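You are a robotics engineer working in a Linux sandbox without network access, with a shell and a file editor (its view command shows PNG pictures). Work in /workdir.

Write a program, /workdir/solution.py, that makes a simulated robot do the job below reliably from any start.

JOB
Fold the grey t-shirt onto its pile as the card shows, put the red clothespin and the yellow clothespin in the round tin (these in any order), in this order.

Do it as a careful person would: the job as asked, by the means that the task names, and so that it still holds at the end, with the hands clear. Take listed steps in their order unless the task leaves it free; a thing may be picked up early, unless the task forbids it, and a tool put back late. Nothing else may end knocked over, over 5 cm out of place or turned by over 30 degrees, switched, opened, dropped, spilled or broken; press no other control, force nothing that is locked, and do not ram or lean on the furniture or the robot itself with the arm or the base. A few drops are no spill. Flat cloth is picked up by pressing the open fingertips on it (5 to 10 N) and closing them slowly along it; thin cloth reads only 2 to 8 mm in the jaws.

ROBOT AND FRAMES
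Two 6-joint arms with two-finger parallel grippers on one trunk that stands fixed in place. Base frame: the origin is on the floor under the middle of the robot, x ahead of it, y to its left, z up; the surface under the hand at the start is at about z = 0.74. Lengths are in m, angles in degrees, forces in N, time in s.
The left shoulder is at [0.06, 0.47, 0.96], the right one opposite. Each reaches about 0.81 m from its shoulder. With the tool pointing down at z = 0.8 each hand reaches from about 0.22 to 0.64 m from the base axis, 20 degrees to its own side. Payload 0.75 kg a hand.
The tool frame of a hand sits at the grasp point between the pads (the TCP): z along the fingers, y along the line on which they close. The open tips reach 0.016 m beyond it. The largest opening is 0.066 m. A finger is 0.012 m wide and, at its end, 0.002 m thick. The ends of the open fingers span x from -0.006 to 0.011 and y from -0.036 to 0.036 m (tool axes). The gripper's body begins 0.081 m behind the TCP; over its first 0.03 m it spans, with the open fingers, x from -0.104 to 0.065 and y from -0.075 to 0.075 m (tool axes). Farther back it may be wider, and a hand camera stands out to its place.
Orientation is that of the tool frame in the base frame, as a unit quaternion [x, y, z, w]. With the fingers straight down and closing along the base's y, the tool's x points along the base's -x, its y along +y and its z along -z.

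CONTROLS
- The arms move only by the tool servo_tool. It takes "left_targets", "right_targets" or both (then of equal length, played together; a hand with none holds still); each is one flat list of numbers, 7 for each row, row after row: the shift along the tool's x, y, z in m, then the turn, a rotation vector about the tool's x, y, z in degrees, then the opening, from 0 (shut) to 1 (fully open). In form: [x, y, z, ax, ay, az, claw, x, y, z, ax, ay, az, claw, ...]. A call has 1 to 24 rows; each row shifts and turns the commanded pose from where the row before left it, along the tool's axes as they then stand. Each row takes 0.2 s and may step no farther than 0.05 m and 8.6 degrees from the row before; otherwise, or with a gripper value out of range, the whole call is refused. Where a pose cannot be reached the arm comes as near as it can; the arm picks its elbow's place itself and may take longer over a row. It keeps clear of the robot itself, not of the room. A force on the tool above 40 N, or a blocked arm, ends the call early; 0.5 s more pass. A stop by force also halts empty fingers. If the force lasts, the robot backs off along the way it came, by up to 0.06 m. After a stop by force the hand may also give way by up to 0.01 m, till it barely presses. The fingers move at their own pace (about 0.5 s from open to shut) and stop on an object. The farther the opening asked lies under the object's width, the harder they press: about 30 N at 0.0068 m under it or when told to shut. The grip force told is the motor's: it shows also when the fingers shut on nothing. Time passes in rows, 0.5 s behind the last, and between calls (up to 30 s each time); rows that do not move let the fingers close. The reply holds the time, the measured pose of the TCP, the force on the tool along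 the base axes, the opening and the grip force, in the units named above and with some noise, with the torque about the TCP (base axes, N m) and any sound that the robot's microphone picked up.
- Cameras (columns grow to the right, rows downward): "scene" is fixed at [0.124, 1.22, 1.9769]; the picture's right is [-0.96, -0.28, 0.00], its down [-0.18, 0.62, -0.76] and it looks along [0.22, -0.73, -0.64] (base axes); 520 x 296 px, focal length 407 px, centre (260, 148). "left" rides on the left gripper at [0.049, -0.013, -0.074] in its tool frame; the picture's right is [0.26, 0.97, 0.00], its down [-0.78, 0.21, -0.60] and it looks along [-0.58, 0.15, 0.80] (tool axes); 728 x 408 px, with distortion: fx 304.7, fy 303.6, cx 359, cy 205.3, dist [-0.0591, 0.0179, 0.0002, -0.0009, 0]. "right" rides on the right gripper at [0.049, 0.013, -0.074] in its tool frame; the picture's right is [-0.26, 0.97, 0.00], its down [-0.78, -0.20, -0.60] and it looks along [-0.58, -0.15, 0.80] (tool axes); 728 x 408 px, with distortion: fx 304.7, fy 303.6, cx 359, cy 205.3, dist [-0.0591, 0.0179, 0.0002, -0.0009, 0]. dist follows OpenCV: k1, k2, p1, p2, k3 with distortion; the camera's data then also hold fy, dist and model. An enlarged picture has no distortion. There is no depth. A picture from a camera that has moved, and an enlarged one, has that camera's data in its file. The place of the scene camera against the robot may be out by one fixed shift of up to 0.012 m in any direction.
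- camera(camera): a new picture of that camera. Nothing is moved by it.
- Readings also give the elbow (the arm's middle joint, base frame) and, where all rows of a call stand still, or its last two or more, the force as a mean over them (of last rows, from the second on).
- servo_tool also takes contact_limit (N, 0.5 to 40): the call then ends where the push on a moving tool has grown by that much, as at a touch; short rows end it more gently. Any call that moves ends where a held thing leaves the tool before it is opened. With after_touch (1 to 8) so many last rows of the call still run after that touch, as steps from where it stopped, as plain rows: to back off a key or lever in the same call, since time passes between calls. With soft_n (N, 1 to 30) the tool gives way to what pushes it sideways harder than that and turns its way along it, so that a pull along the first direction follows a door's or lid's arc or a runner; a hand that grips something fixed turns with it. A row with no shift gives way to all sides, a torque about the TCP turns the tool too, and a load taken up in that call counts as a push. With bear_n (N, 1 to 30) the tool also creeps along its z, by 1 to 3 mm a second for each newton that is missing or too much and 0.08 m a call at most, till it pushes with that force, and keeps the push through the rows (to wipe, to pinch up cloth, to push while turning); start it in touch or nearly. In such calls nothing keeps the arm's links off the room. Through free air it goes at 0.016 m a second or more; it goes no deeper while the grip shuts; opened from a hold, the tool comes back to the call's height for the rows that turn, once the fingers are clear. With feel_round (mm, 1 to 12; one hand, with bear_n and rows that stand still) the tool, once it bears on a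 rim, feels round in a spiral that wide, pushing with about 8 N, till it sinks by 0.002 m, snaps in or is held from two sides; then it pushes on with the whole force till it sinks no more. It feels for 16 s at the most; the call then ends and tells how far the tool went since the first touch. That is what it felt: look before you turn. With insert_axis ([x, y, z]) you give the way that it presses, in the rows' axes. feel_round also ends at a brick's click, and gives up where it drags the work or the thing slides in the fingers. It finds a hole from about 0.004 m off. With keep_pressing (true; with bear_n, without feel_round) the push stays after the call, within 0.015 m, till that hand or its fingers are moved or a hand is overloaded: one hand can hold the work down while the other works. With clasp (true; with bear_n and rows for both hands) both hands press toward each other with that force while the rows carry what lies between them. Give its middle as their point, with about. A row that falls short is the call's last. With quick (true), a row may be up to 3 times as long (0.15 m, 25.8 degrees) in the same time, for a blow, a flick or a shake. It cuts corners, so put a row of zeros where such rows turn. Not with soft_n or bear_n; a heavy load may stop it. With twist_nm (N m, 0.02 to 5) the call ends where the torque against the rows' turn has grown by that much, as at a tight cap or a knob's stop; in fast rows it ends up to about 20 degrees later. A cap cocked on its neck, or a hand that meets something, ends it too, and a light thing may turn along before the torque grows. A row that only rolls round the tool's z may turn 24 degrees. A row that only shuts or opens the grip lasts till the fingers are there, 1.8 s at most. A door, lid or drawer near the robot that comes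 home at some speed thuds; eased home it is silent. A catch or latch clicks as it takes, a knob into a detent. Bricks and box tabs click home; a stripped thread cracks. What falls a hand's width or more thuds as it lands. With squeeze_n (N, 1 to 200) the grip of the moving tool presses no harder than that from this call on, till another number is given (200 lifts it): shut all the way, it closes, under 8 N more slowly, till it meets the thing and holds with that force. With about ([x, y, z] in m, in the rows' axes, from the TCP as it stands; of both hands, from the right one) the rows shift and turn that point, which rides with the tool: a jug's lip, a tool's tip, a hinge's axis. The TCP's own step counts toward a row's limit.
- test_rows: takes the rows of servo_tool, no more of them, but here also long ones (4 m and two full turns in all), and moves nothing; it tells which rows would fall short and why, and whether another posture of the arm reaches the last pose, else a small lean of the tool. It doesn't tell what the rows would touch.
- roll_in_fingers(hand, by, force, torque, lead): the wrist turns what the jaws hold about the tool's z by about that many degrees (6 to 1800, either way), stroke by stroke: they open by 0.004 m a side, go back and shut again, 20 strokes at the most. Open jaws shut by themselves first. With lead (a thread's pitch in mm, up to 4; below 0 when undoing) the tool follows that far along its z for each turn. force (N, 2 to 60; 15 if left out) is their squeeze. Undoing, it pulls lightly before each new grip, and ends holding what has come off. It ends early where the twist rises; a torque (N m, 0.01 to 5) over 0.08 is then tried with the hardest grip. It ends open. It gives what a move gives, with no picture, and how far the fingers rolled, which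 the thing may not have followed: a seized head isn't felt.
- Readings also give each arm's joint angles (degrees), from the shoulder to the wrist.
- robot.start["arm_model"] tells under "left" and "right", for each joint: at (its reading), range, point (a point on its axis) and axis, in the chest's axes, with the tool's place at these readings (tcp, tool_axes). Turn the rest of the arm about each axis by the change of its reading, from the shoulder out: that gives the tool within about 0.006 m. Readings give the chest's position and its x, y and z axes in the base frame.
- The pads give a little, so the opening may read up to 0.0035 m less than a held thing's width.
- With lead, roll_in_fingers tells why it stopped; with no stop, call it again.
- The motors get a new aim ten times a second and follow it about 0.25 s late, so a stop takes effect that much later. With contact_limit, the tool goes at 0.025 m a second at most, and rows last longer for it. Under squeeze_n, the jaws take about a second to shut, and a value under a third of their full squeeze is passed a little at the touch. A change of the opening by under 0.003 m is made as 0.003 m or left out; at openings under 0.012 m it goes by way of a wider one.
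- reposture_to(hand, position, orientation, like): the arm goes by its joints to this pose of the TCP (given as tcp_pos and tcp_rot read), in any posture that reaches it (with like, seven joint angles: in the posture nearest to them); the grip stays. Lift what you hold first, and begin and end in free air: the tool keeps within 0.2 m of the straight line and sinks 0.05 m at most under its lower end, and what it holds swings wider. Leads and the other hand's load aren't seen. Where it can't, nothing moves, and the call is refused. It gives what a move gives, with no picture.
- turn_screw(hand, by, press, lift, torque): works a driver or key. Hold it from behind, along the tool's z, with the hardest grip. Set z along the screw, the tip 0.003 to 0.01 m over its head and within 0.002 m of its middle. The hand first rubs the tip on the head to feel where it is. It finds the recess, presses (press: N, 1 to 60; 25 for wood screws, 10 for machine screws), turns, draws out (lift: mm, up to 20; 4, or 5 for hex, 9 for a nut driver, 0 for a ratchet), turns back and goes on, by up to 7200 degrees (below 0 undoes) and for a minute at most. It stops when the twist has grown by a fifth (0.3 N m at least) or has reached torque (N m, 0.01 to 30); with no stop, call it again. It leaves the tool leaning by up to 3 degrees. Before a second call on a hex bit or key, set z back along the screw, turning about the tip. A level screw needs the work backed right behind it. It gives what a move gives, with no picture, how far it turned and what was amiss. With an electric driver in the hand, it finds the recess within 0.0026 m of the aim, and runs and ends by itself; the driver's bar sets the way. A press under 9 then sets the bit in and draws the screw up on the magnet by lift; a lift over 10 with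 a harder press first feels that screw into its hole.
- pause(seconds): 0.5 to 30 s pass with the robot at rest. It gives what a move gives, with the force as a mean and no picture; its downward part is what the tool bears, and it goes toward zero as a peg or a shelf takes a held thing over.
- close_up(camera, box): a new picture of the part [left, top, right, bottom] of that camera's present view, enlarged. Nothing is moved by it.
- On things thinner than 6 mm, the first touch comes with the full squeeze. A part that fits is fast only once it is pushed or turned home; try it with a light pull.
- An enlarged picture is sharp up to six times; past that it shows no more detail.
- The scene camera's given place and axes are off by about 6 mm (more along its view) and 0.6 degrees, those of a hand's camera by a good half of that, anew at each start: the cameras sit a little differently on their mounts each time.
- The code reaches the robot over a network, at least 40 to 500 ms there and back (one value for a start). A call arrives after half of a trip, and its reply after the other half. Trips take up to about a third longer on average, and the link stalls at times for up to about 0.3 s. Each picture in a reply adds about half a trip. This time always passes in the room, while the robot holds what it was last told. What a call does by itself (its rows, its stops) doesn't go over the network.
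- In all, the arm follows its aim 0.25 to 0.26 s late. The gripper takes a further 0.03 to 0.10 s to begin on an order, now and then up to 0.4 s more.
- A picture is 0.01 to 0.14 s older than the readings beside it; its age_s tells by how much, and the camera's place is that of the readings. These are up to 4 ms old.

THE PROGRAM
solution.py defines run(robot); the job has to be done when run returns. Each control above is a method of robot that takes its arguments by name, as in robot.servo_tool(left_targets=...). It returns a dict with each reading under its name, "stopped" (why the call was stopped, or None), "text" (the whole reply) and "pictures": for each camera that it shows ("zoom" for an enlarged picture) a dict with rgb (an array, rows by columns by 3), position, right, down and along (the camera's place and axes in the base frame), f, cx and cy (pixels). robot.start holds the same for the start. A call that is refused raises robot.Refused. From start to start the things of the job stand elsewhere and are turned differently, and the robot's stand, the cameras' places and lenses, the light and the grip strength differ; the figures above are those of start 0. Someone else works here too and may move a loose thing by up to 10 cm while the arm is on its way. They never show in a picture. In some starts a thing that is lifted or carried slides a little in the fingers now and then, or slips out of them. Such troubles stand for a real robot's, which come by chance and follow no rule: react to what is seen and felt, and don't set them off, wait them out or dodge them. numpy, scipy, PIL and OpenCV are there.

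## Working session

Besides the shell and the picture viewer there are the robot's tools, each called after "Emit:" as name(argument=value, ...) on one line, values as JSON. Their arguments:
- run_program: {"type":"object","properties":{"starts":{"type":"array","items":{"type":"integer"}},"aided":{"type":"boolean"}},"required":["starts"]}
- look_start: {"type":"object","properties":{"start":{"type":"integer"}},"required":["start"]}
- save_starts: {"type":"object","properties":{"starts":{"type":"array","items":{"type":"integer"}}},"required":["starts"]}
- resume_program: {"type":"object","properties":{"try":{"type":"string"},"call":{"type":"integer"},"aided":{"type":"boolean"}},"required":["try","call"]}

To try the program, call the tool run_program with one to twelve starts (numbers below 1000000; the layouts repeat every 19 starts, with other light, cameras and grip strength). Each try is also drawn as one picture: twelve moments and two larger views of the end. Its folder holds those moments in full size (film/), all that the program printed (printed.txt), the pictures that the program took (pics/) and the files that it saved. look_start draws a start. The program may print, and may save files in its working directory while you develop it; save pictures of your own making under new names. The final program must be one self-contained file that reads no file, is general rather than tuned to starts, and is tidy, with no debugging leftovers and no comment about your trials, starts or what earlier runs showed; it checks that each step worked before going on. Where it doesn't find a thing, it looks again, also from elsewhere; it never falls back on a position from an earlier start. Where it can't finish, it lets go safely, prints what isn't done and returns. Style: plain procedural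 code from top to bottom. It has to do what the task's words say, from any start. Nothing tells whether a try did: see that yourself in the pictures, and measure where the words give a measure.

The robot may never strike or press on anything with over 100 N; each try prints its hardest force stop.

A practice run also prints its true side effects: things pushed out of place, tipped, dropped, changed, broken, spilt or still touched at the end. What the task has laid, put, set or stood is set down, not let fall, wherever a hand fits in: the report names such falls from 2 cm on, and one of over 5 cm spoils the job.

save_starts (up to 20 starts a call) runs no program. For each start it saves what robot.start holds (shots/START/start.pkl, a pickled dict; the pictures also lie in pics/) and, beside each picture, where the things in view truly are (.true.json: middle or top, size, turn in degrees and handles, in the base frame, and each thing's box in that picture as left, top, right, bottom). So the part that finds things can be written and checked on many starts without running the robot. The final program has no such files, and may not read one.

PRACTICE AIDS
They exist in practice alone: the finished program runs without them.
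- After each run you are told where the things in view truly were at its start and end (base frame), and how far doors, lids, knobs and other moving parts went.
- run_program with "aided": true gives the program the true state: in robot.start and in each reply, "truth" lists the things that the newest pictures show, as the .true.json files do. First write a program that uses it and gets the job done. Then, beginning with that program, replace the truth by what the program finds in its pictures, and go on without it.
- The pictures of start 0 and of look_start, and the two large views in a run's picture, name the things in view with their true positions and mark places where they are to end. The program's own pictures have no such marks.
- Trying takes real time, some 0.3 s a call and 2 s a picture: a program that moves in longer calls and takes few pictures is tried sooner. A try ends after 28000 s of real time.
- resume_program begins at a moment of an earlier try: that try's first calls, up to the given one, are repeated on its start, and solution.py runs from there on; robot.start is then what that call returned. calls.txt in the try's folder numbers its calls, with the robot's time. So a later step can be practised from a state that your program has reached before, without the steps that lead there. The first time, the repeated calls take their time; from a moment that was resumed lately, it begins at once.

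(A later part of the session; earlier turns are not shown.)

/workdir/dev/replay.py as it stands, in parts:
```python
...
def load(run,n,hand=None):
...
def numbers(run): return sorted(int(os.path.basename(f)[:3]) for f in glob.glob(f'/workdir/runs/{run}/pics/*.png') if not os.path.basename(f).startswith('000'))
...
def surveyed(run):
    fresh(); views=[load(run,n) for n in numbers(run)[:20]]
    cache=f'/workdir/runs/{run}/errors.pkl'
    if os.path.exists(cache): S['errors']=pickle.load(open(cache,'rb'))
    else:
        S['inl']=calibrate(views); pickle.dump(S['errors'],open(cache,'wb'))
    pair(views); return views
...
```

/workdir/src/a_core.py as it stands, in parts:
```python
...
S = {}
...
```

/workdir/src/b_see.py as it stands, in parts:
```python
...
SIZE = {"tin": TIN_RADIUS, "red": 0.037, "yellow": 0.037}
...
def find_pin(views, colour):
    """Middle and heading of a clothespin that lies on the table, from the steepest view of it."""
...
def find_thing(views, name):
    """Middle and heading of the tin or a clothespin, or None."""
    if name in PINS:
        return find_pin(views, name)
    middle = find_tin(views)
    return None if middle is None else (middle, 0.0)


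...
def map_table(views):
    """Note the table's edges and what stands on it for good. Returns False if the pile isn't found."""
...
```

```bash
cd /workdir && cat src/b_see.py; tail -75 runs/030_start61/calls.txt | cut -c1-200; ls runs/030_start61/pics | grep png | tail -40
```

```text
# ---------------------------------------------------------------- looking at the table

# Postures of the left arm (the right one mirrors them) for the first look round.
SURVEY = [(-42, 27, 73, 0, 82, 0), (-40, 15, 85, 10, 70, 40), (-40, -1, 66, 24, 112, 39),
          (-36, -24, 74, -24, 112, -29), (-30, 0, 100, -35, 75, -60), (-15, 6, 43, -55, 107, -100),
          (20, -22, 60, -25, 110, -90), (0, -17, 31, 0, 98, -160), (-32, 1, 33, -9, 90, -160),
          (-28, -4, 42, -48, 112, -101)]
OVERVIEW = SURVEY[-1]
ASIDE = (10, *OVERVIEW[1:])
TIN_RADIUS, TIN_RIM = 0.055, TABLE + 0.05
PINS = ("red", "yellow")
SIZE = {"tin": TIN_RADIUS, "red": 0.037, "yellow": 0.037}
GRIPPER = np.array([*itertools.product((-0.11, 0.08), (-0.08, 0.08), (-0.07, -0.2)), (0, 0, 0.016)])
# Charts are top views: rows run along x, columns along y.
CELL = 0.002
CORNER = vec(0.1, -0.9)
GRID = np.stack(np.meshgrid(np.arange(0.1, 0.9, CELL), np.arange(-0.9, 0.64, CELL), indexing="ij"), -1)


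def cell_of(xy):
    """Column and row of points, as OpenCV wants them."""
    return np.round((np.asarray(xy)[..., :2] - CORNER) / CELL).astype(np.int32)[..., ::-1]


def disc(radius):
    size = 2 * int(round(radius / CELL)) + 1
    return cv2.getStructuringElement(cv2.MORPH_ELLIPSE, (size, size))


def grown(mask, margin):
    """The mask widened by a margin, or narrowed by a negative one."""
    change = cv2.dilate if margin > 0 else cv2.erode
    return change(mask.astype(np.uint8), disc(abs(margin))) > 0


def blobs(mask):
    """The connected parts of a mask, largest first."""
    count, labels, stats, _ = cv2.connectedComponentsWithStats(mask.astype(np.uint8))
    return [labels == n for n in sorted(range(1, count), key=lambda n: -stats[n, 4])[:12]]


def area(mask):
    return mask.sum() * CELL * CELL


def filled(mask):
    outlines, _ = cv2.findContours(mask.astype(np.uint8), cv2.RETR_EXTERNAL, cv2.CHAIN_APPROX_NONE)
    return cv2.drawContours(np.zeros(mask.shape, np.uint8), outlines, -1, 1, -1) > 0


def outline(mask):
    outlines, _ = cv2.findContours(mask.astype(np.uint8), cv2.RETR_EXTERNAL, cv2.CHAIN_APPROX_NONE)
    return CORNER + CELL * max(outlines, key=len)[:, 0, ::-1]


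def patch(corners):
    return cv2.fillPoly(np.zeros(GRID.shape[:2], np.uint8), [cell_of(corners)], 1) > 0


def spot_of(xy, radius):
    return np.linalg.norm(GRID - xy, axis=2) < radius


def clearance(mask):
    """For each spot, how far it is from the mask."""
    return CELL * cv2.distanceTransform((~mask).astype(np.uint8), cv2.DIST_L2, 5)


def value_at(image, xy):
    column, row = np.moveaxis(cell_of(xy), -1, 0)
    return image[row.clip(0, image.shape[0] - 1), column.clip(0, image.shape[1] - 1)]


def hidden_by_hand(view, place, z):
    """The part of the level z that the other hand hides from a camera above it."""
    p, R = view["other"]
    corners = p + GRIPPER @ R.T
    if corners[:, 2].max() > place[2] - 0.1:
        return np.zeros(GRID.shape[:2], bool)
    shadow = place + (corners - place) * (place[2] - z) / (place[2] - corners[:, 2:])
    return patch(cv2.convexHull(shadow[:, :2].astype(np.float32))[:, 0])


def tones(rgb, wood):
    """Colours as they compare with the wood's."""
    red, green, blue = np.moveaxis(np.log(rgb / wood), -1, 0)
    return {"light": green, "warm": red - blue, "red": (red - green > 0.45) & (red > -1.4),
            "yellow": (green - blue > 0.42) & (red - green < 0.17) & (green > -1.0)}


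def laid_onto(view, z):
    """A view laid onto the level z: its colours, what it covers, and how steeply."""
    points = np.dstack([GRID, np.full(GRID.shape[:2], z)])
    pixels, place = pixels_of(view, points)
    rgb = cv2.GaussianBlur(view["picture"]["rgb"].astype(np.float32), (0, 0), 0.6) + 3
    rgb = cv2.remap(rgb, pixels, None, cv2.INTER_LINEAR, borderValue=(3, 3, 3))
    seen = (cv2.remap(view["clear"], pixels, None, cv2.INTER_NEAREST) > 0) & ~hidden_by_hand(view, place, z)
    return rgb, seen, np.linalg.norm(GRID - place[:2], axis=2) / (place[2] - z)


def learn_wood(views):
    """Note the wood's colour for each camera, as their casts differ: most of the table is bare."""
    x, y = GRID[..., 0], GRID[..., 1]
    middle = (x > 0.28) & (x < 0.7) & (y > -0.5) & (y < 0.2)
    for hand in HANDS:
        laid = [laid_onto(view, TABLE) for view in views if view["hand"] == hand]
        S["wood", hand] = np.median(np.vstack([rgb[seen & middle] for rgb, seen, _ in laid]), axis=0)


def chart(view, z):
    """A view laid onto the level z, with its colours set against those of the wood in that view."""
    rgb, seen, slant = laid_onto(view, z)
    if "wood" not in view:
        usual = S["wood", view["hand"]]
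        c = tones(rgb, usual)
        bare = seen & (c["warm"] > -0.27) & (c["light"] > -0.6) & S.get("table", GRID[..., 0] > 0.25)
        view["wood"] = np.median(rgb[bare], axis=0) if bare.sum() > 500 else usual
    return {"seen": seen & (slant < 2.2), "slant": slant, **tones(rgb, view["wood"])}


def merged(charts):
    """Each spot as the steepest view of it shows it."""
    best = np.argmin([np.where(c["seen"], c["slant"], 9) for c in charts], axis=0)
    rows, columns = np.indices(best.shape)
    return {key: np.array([c[key] for c in charts])[best, rows, columns] for key in charts[0]}


def is_wood(c, darkest=-1.0):
    return c["seen"] & (c["warm"] > -0.27) & (c["light"] > darkest) & ~c["yellow"] & ~c["red"]


def views_from(q):
    move({h: posture(h, q) for h in HANDS}, {"rows": 2})
    return [photograph(h) for h in HANDS]


def watching(hand, xy, distance):
    """Waypoint from which the hand's camera sees a place on the table as steeply as it can."""
    azimuth = bearing(hand, xy)
    for lean in range(-10, 70, 4):
        R = tool(azimuth + 90, lean, azimuth)
        p = at(xy, TABLE) - R @ (distance * vec(-0.34, 0, 0.94) + vec(0.049, 0, -0.074))
        if reaches(hand, p, R):
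            break
    return p, R, 1.0


def look_at(hand, xy, distance):
    move({hand: watching(hand, xy, distance)}, {"rows": 2})
    return [photograph(hand)]


def wood_share(views, z, darkest=-1.0):
    """For each spot of the level z, the share of the views in which it shows wood (-1 if unseen)."""
    charts = [chart(view, z) for view in views]
    seen = np.sum([c["seen"] for c in charts], axis=0)
    return np.where(seen > 0, np.sum([is_wood(c, darkest) for c in charts], axis=0) / np.maximum(seen, 1), -1)


def find_pin(views, colour):
    """Middle and heading of a clothespin that lies on the table, from the steepest view of it."""
    found, free = [], grown(S["table"], 0.02) & ~grown(S["pile"]["mask"], 0.016)
    for view in views:
        c = chart(view, TABLE + 0.007)
        for blob in blobs(grown(grown(c[colour] & c["seen"] & free, 0.004), -0.004)):
            points = GRID[blob]
            if len(points) < 50:
                break
            along = np.linalg.svd(points - points.mean(0), full_matrices=False)[2]
            low, high = (points @ along.T).min(0), (points @ along.T).max(0)
            ring = grown(blob, 0.016) & ~grown(blob, 0.008)
            if 0.055 < high[0] - low[0] < 0.09 and high[1] - low[1] < 0.035 and c["seen"][ring].all() \
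                    and is_wood(c)[ring].mean() > 0.5:
                found.append((c["slant"][blob].mean(), (low + high) / 2 @ along, heading(along[0])))
    return min(found, key=lambda f: f[0])[1:] if found else None


def find_tin(views):
    """Middle of the tin: at the height of its rim it is a disc of metal with wood all round.

    Its wall may mirror a clothespin in a dull wood colour, and the wood round it lies in its shade.
    """
    bright, shaded = (wood_share(views, TIN_RIM, darkest) for darkest in (-0.4, -0.55))
    metal, wood = (bright >= 0) & (bright < 0.4), np.where(shaded < 0, 0.5, shaded > 0.4)
    steps = np.arange(-36, 37) * CELL
    radius = np.hypot(*np.meshgrid(steps, steps))

    def mean_over(image, inner, outer):
        ring = ((radius >= inner) & (radius <= outer)).astype(np.float32)
        return cv2.filter2D(image.astype(np.float32), -1, ring / ring.sum())

    score = (mean_over(metal, 0, 0.04) + mean_over(metal, 0.04, TIN_RADIUS - 0.002)
             + mean_over(wood, TIN_RADIUS + 0.002, 0.07)) * (S["table"] & ~S["tall"] & ~S["pile"]["mask"])
    return GRID[score > score.max() - 0.01].mean(0) if score.max() > 2.66 else None


def find_thing(views, name):
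    """Middle and heading of the tin or a clothespin, or None."""
    if name in PINS:
        return find_pin(views, name)
    middle = find_tin(views)
    return None if middle is None else (middle, 0.0)


def find_pile(views):
    """Footprint of the pile and the way its collars point; the print lies at the end away from them."""
    share = wood_share(views, TABLE + 0.03)
    c = merged([chart(view, TABLE + 0.035) for view in views])
    solid = (((share >= 0) & (share < 0.35) & (c["light"] < -0.2)) | grown(c["yellow"], 0.004)) & S["table"]
    solid = filled(grown(grown(solid, 0.004), -0.004))
    best = None
    for core in blobs(grown(solid, -0.04)):
        blob = grown(core, 0.056) & solid
        _, size, angle = cv2.minAreaRect(GRID[blob].astype(np.float32))
        mark = blob & c["yellow"]
        square = area(blob) / (size[0] * size[1])
        if 0.03 < area(blob) < 0.08 and area(mark) > 0.002 and (best is None or square > best[0]):
            middle = GRID[blob].mean(0)
            rough = heading(middle - GRID[mark].mean(0))
            best = square, {"mask": blob, "middle": middle, "collar": toward(rough + wrap(angle - rough, 90))}
    return best[1] if best and best[0] > 0.8 else None


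def map_table(views):
    """Note the table's edges and what stands on it for good. Returns False if the pile isn't found."""
    learn_wood(views)
    share = wood_share(views, TABLE)
    top = blobs(grown(share > 0.85, -0.012))[0]
    x, y = GRID[..., 0], GRID[..., 1]
    S["near"] = np.percentile(np.where(top, x, 9).min(0)[top.any(0)], 30) - 0.012
    S["left"] = np.percentile(np.where(top, y, -9).max(1)[top.any(1)], 60) + 0.012
    S["right"] = np.percentile(np.where(top, y, 9).min(1)[top.any(1)], 25) - 0.012
    S["table"] = (x > S["near"]) & (y < S["left"]) & (y > S["right"])
    S["pile"] = find_pile(views)
    if S["pile"] is None:
        return False
    c = merged([chart(view, TABLE) for view in views])
    solid = S["table"] & (share >= 0) & (share < 0.3) & ~c["yellow"] & ~c["red"]
    white = grown(grown(solid & (c["light"] > -0.15), 0.008), -0.02)
    S["tall"] = np.any([grown(blob, 0.02) for blob in blobs(white) if GRID[blob][:, 0].max() > 0.7] + [x > 9], axis=0)
    # The shirt is laid out with the middle of its near edge here and its collar to the left.
    S["spot"] = vec(max(0.285, S["near"] + 0.027), min(0.06, S["left"] - 0.275))
    return True


def find_shirt(views, z=TABLE + 0.004):
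    """Mask of the shirt that is being worked on, and of its print; None if it isn't seen."""
    c = merged([chart(view, z) for view in views])
    free = S["table"] & ~S["tall"] & ~grown(S["pile"]["mask"], 0.012)
    for name, (middle, _) in S["things"].items():
        free &= ~spot_of(middle, SIZE[name] + 0.012)
    cloth = c["seen"] & free & (((c["warm"] < -0.27) & (c["light"] < 0.1)) | c["yellow"])
    parts = blobs(grown(grown(filled(grown(grown(cloth, 0.004), -0.004)), -0.006), 0.006))
    if not parts or area(parts[0]) < 0.008:
        return None
    return {"mask": parts[0], "print": grown(parts[0], -0.006) & c["yellow"], "chart": c}


def see_shirt(*hands, thick=False):
    """Look at the shirt with these hands' cameras."""
    for _ in range(3):
        if move({h: posture(h, OVERVIEW) for h in hands}, {"rows": 1}):
            break
        rise(hands, 0.25)
    return find_shirt([photograph(h) for h in hands], TABLE + (0.016 if thick else 0.004))


# The outline of a flat t-shirt: so far to the right of its middle line, so far up from its hem.
SLEEVE_TIP, HEM_CORNER = (0.272, 0.36), (0.173, 0.0)
TOP_EDGE = [(0.0, 0.457), (0.035, 0.462), (0.057, 0.475), (0.16, 0.431), SLEEVE_TIP, (0.212, 0.27)]
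HALF = np.array([*TOP_EDGE, (0.174, 0.282), HEM_CORNER])
PATTERN = np.vstack([HALF, HALF[:0:-1] * (-1, 1)])


def on_pattern(fit, points):
    """Where points of the pattern lie on the table."""
    return fit["hem"] + np.asarray(points) @ np.array([-across(fit["up"]), fit["up"]])


def fit_pattern(shirt, collars, beyond):
    """Match the pattern to the part of the shirt beyond an x, with its collar toward one of the headings.

    Gives the middle of the hem, the way up to the collar, and the mean gap between the outlines.
    """
    valid = shirt["chart"]["seen"] & (GRID[..., 0] > beyond) & (GRID[..., 1] < S["left"] - 0.01)
    weight = (valid * (2 * shirt["mask"] - 1)).astype(np.float32)[::2, 200::2]
    fits = []
    for collar in collars:
        up = toward(collar)
        corners = on_pattern({"hem": -0.23 * up, "up": up}, PATTERN)[:, ::-1] / (2 * CELL) + 75
        stencil = cv2.fillPoly(np.zeros((151, 151), np.uint8), [np.round(8 * corners).astype(np.int32)], 1, shift=3)
        score = cv2.filter2D(weight, -1, stencil.astype(np.float32), borderType=cv2.BORDER_CONSTANT)
        _, best, _, (column, row) = cv2.minMaxLoc(score)
        fits.append((best, collar, GRID[::2, 200::2][row, column] - 0.23 * up))
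    best, collar, hem = max(fits, key=lambda fit: fit[0])
    edge = CELL * max(value_at(valid, outline(shirt["mask"])).sum(), 1)
    return {"hem": hem, "up": toward(collar), "gap": (np.sum(weight > 0) - best) * (2 * CELL) ** 2 / edge}


def fit_part(shirt, fit, corners):
    """Refine a match for the part of the pattern's outline that runs through these corners."""
    points = np.vstack([np.linspace(a, b, int(length(vec(*b) - a) / 0.005)) for a, b in zip(corners, corners[1:])])
    edge, fit = cKDTree(outline(shirt["mask"])), dict(fit)
    for _ in range(80):
        placed = on_pattern(fit, points)
        placed = placed[placed[:, 1] <= max(S["left"] - 0.012, np.percentile(placed[:, 1], 20))]
        misses, nearest = edge.query(placed)
        weight = 1 / (0.004 + misses)
        a, b = (np.average(p, 0, weight) for p in (placed, edge.data[nearest]))
        H = (weight[:, None] * (placed - a)).T @ (edge.data[nearest] - b)
        R = spin(2, heading((H[0, 0] + H[1, 1], H[0, 1] - H[1, 0])))[:2, :2]
        fit.update(hem=b + R @ (fit["hem"] - a), up=R @ fit["up"], gap=np.percentile(misses, 90))
    return fit


def survey():
    """Look all round, calibrate arms and cameras, and find everything. Returns what is missing."""
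    views = []
    for postures in (SURVEY, SURVEY[-2::-1]):
        views += [view for q in postures for view in views_from(q)]
        calibrated = calibrate(views[-2 * len(SURVEY):]) > 150
        missing = ["pile" if calibrated else "landmarks for the calibration"]
        if calibrated and map_table(views):
            found = {name: find_thing(views[4:], name) for name in SIZE}
            S["things"] = {name: place for name, place in found.items() if place is not None}
            heap = find_shirt(views[-4:])
            S["heap"] = heap and heap["mask"]
            missing = [name for name in SIZE if found[name] is None] + ["shirt"] * (heap is None)
        if not missing:
            break
    return missing
399 1041.9 s camera
400 1047.5 s servo_tool
401 1049.0 s servo_tool
402 1052.0 s servo_tool
403 1054.3 s servo_tool
404 1060.1 s servo_tool
405 1060.5 s camera
406 1062.8 s servo_tool
407 1064.4 s servo_tool
408 1067.3 s servo_tool
409 1069.6 s servo_tool
410 1072.0 s servo_tool
411 1072.4 s camera
412 1077.8 s servo_tool
413 1079.2 s servo_tool
414 1082.0 s servo_tool
415 1084.3 s servo_tool
416 1089.8 s servo_tool
417 1090.2 s camera
418 1095.9 s servo_tool
419 1097.4 s servo_tool
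420 1099.9 s servo_tool
421 1102.2 s servo_tool
422 1107.8 s servo_tool
423 1108.2 s camera
424 1113.3 s servo_tool
425 1114.9 s servo_tool
426 1117.5 s servo_tool
427 1119.8 s servo_tool
428 1125.1 s servo_tool
429 1125.5 s camera
430 1130.6 s servo_tool
431 1132.1 s servo_tool
432 1134.8 s servo_tool
433 1137.1 s servo_tool
434 1142.4 s servo_tool
435 1142.9 s camera
436 1146.2 s servo_tool
437 1146.7 s camera
438 1150.3 s servo_tool
439 1150.7 s camera
440 1152.6 s servo_tool
441 1154.2 s servo_tool
442 1156.7 s servo_tool
443 1159.0 s servo_tool
444 1161.1 s servo_tool
445 1161.4 s camera
446 1164.8 s servo_tool
447 1165.2 s camera
448 1168.7 s servo_tool
449 1169.1 s camera
450 1171.1 s servo_tool
451 1172.6 s servo_tool
452 1175.6 s servo_tool
453 1178.0 s servo_tool
454 1180.1 s servo_tool
455 1180.5 s camera
456 1182.3 s servo_tool
457 1182.7 s camera
458 1185.0 s servo_tool
459 1186.7 s servo_tool
460 1189.2 s servo_tool
461 1191.5 s servo_tool
462 1194.0 s servo_tool
463 1194.4 s camera
464 1197.6 s servo_tool
465 1199.1 s servo_tool
466 1201.9 s servo_tool
467 1206.2 s servo_tool
468 1208.3 s servo_tool
469 1210.6 s servo_tool
470 1214.9 s servo_tool
471 1215.2 s camera
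472 1218.6 s servo_tool
473 1219.0 s camera
360_zoom.png
363_right.png
371_right.png
373_right.png
375_right.png
377_right.png
390_left.png
392_left.png
395_right.png
397_right.png
399_right.png
406_right.png
408_right.png
410_right.png
416_right.png
418_right.png
420_right.png
427_right.png
429_right.png
431_right.png
437_right.png
439_right.png
445_right.png
452_right.png
458_right.png
464_right.png
470_right.png
477_right.png
483_right.png
489_right.png
491_right.png
493_right.png
500_right.png
502_right.png
504_right.png
510_right.png
512_right.png
518_right.png
526_right.png
529_left.png
```

View /workdir/runs/030_start61/film.png

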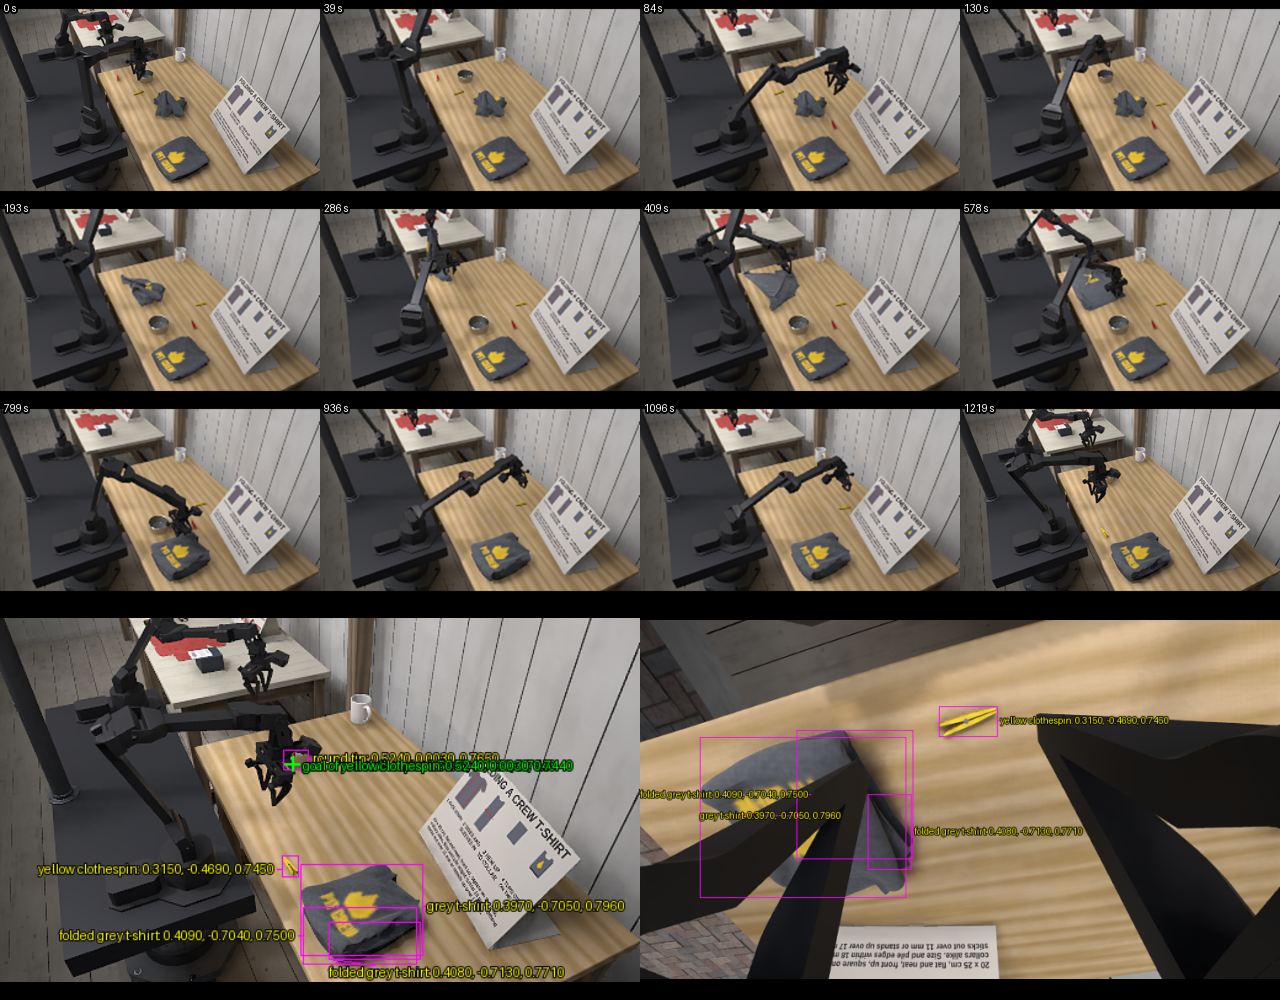

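```bash
cd /workdir && cat dev/mont.py | head -20; python dev/mont.py 5 380 $(ls runs/030_start61/pics/*right.png | tail -33 | head -32); cat > /tmp/r61.py <<'E'
import sys; sys.path.insert(0,'/workdir/dev')
exec(open('/workdir/dev/replay.py').read())
run='030_start61'
views=surveyed(run); print(map_table(views)); S['misses']=[]
S['things']={n:find_thing(views[4:],n) for n in SIZE}; print(S['things'], S['near'])
for n in numbers(run):
    if n>=390:
        v=load(run,n); f=find_pin([v],'yellow'); print(n,v['hand'],None if f is None else (f[0].round(3),round(f[1])))
E
python /tmp/r61.py; sed -n 335,400p runs/030_start61/calls.txt | tr '\n' ';'
```

```text
import sys,cv2,numpy as np,glob,os
def mont(fs,out,cols=3,w=640):
    ims=[]
    for f in fs:
        im=cv2.imread(f) if isinstance(f,str) else f
        if im is None: continue
        im=cv2.resize(im,(w,int(round(w*im.shape[0]/im.shape[1]))),interpolation=cv2.INTER_AREA if im.shape[1]>w else cv2.INTER_CUBIC)
        if isinstance(f,str): cv2.putText(im,f.replace('runs/','').replace('pics/','').replace('.png','').replace('/workdir/',''),(3,13),0,0.45,(0,255,0),1,cv2.LINE_AA)
        ims.append(im)
    H=max(i.shape[0] for i in ims)
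    ims=[np.pad(i,((0,H-i.shape[0]),(0,0),(0,0))) for i in ims]
    while len(ims)%cols: ims.append(ims[0]*0)
    cv2.imwrite(out,np.vstack([np.hstack(ims[i:i+cols]) for i in range(0,len(ims),cols)]))
if __name__=='__main__':
    mont(sys.argv[3:],'/workdir/v/a.png',int(sys.argv[1]),int(sys.argv[2]))
True
{'tin': (array([0.5204, 0.0148]), 0.0), 'red': (array([0.34612204, 0.11417934]), -101.544990132589), 'yellow': (array([ 0.41244103, -0.11724828]), 7.731994389196786)} 0.2180000000000001
390 left None
392 left None
395 right (array([ 0.722, -0.398]), -6)
397 right None
399 right (array([ 0.722, -0.398]), -6)
406 right (array([ 0.72 , -0.401]), -7)
408 right None
410 right (array([ 0.72 , -0.401]), -7)
416 right (array([ 0.721, -0.401]), -7)
418 right None
420 right (array([ 0.72 , -0.401]), -7)
427 right (array([ 0.724, -0.412]), -1)
429 right None
431 right (array([ 0.723, -0.412]), 0)
437 right (array([ 0.724, -0.411]), 0)
439 right (array([ 0.724, -0.411]), 0)
445 right (array([ 0.724, -0.411]), 0)
452 right (array([ 0.724, -0.41 ]), 0)
458 right (array([ 0.724, -0.411]), 0)
464 right (array([ 0.72 , -0.418]), 0)
470 right (array([ 0.721, -0.438]), -13)
477 right (array([ 0.729, -0.443]), -23)
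483 right (array([ 0.743, -0.441]), -20)
489 right (array([ 0.74 , -0.445]), -22)
491 right None
493 right (array([ 0.74 , -0.445]), -21)
500 right (array([ 0.742, -0.436]), -21)
502 right None
504 right (array([ 0.741, -0.436]), -21)
510 right (array([ 0.738, -0.444]), -22)
512 right (array([ 0.737, -0.444]), -21)
518 right (array([ 0.739, -0.437]), -27)
526 right (array([ 0.308, -0.469]), 96)
529 left None
335 903.0 s servo_tool;336 905.3 s servo_tool;337 906.4 s servo_tool;338 910.4 s servo_tool;339 913.5 s servo_tool;340 913.9 s camera;341 915.7 s servo_tool;342 916.1 s camera;343 919.1 s servo_tool;344 922.0 s servo_tool;345 922.4 s camera;346 925.7 s servo_tool;347 926.1 s camera;348 929.5 s servo_tool;349 929.9 s camera;350 935.8 s servo_tool;351 937.4 s servo_tool;352 939.9 s servo_tool;353 942.3 s servo_tool;354 947.8 s servo_tool;355 948.2 s camera;356 951.5 s servo_tool;357 951.9 s camera;358 955.3 s servo_tool;359 955.7 s camera;360 961.0 s servo_tool;361 962.5 s servo_tool;362 965.2 s servo_tool;363 967.5 s servo_tool;364 973.0 s servo_tool;365 973.4 s camera;366 976.7 s servo_tool;367 977.1 s camera;368 980.5 s servo_tool;369 980.9 s camera;370 982.9 s servo_tool;371 984.4 s servo_tool;372 986.7 s servo_tool;373 989.0 s servo_tool;374 991.1 s servo_tool;375 991.5 s camera;376 994.9 s servo_tool;377 995.3 s camera;378 998.7 s servo_tool;379 999.1 s camera;380 1001.0 s servo_tool;381 1002.5 s servo_tool;382 1005.6 s servo_tool;383 1007.9 s servo_tool;384 1010.0 s servo_tool;385 1010.4 s camera;386 1012.2 s servo_tool;387 1012.6 s camera;388 1018.6 s servo_tool;389 1020.1 s servo_tool;390 1022.6 s servo_tool;391 1025.0 s servo_tool;392 1030.7 s servo_tool;393 1031.1 s camera;394 1033.0 s servo_tool;395 1034.7 s servo_tool;396 1037.2 s servo_tool;397 1039.5 s servo_tool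;398 1041.5 s servo_tool;399 1041.9 s camera;400 1047.5 s servo_tool;
```

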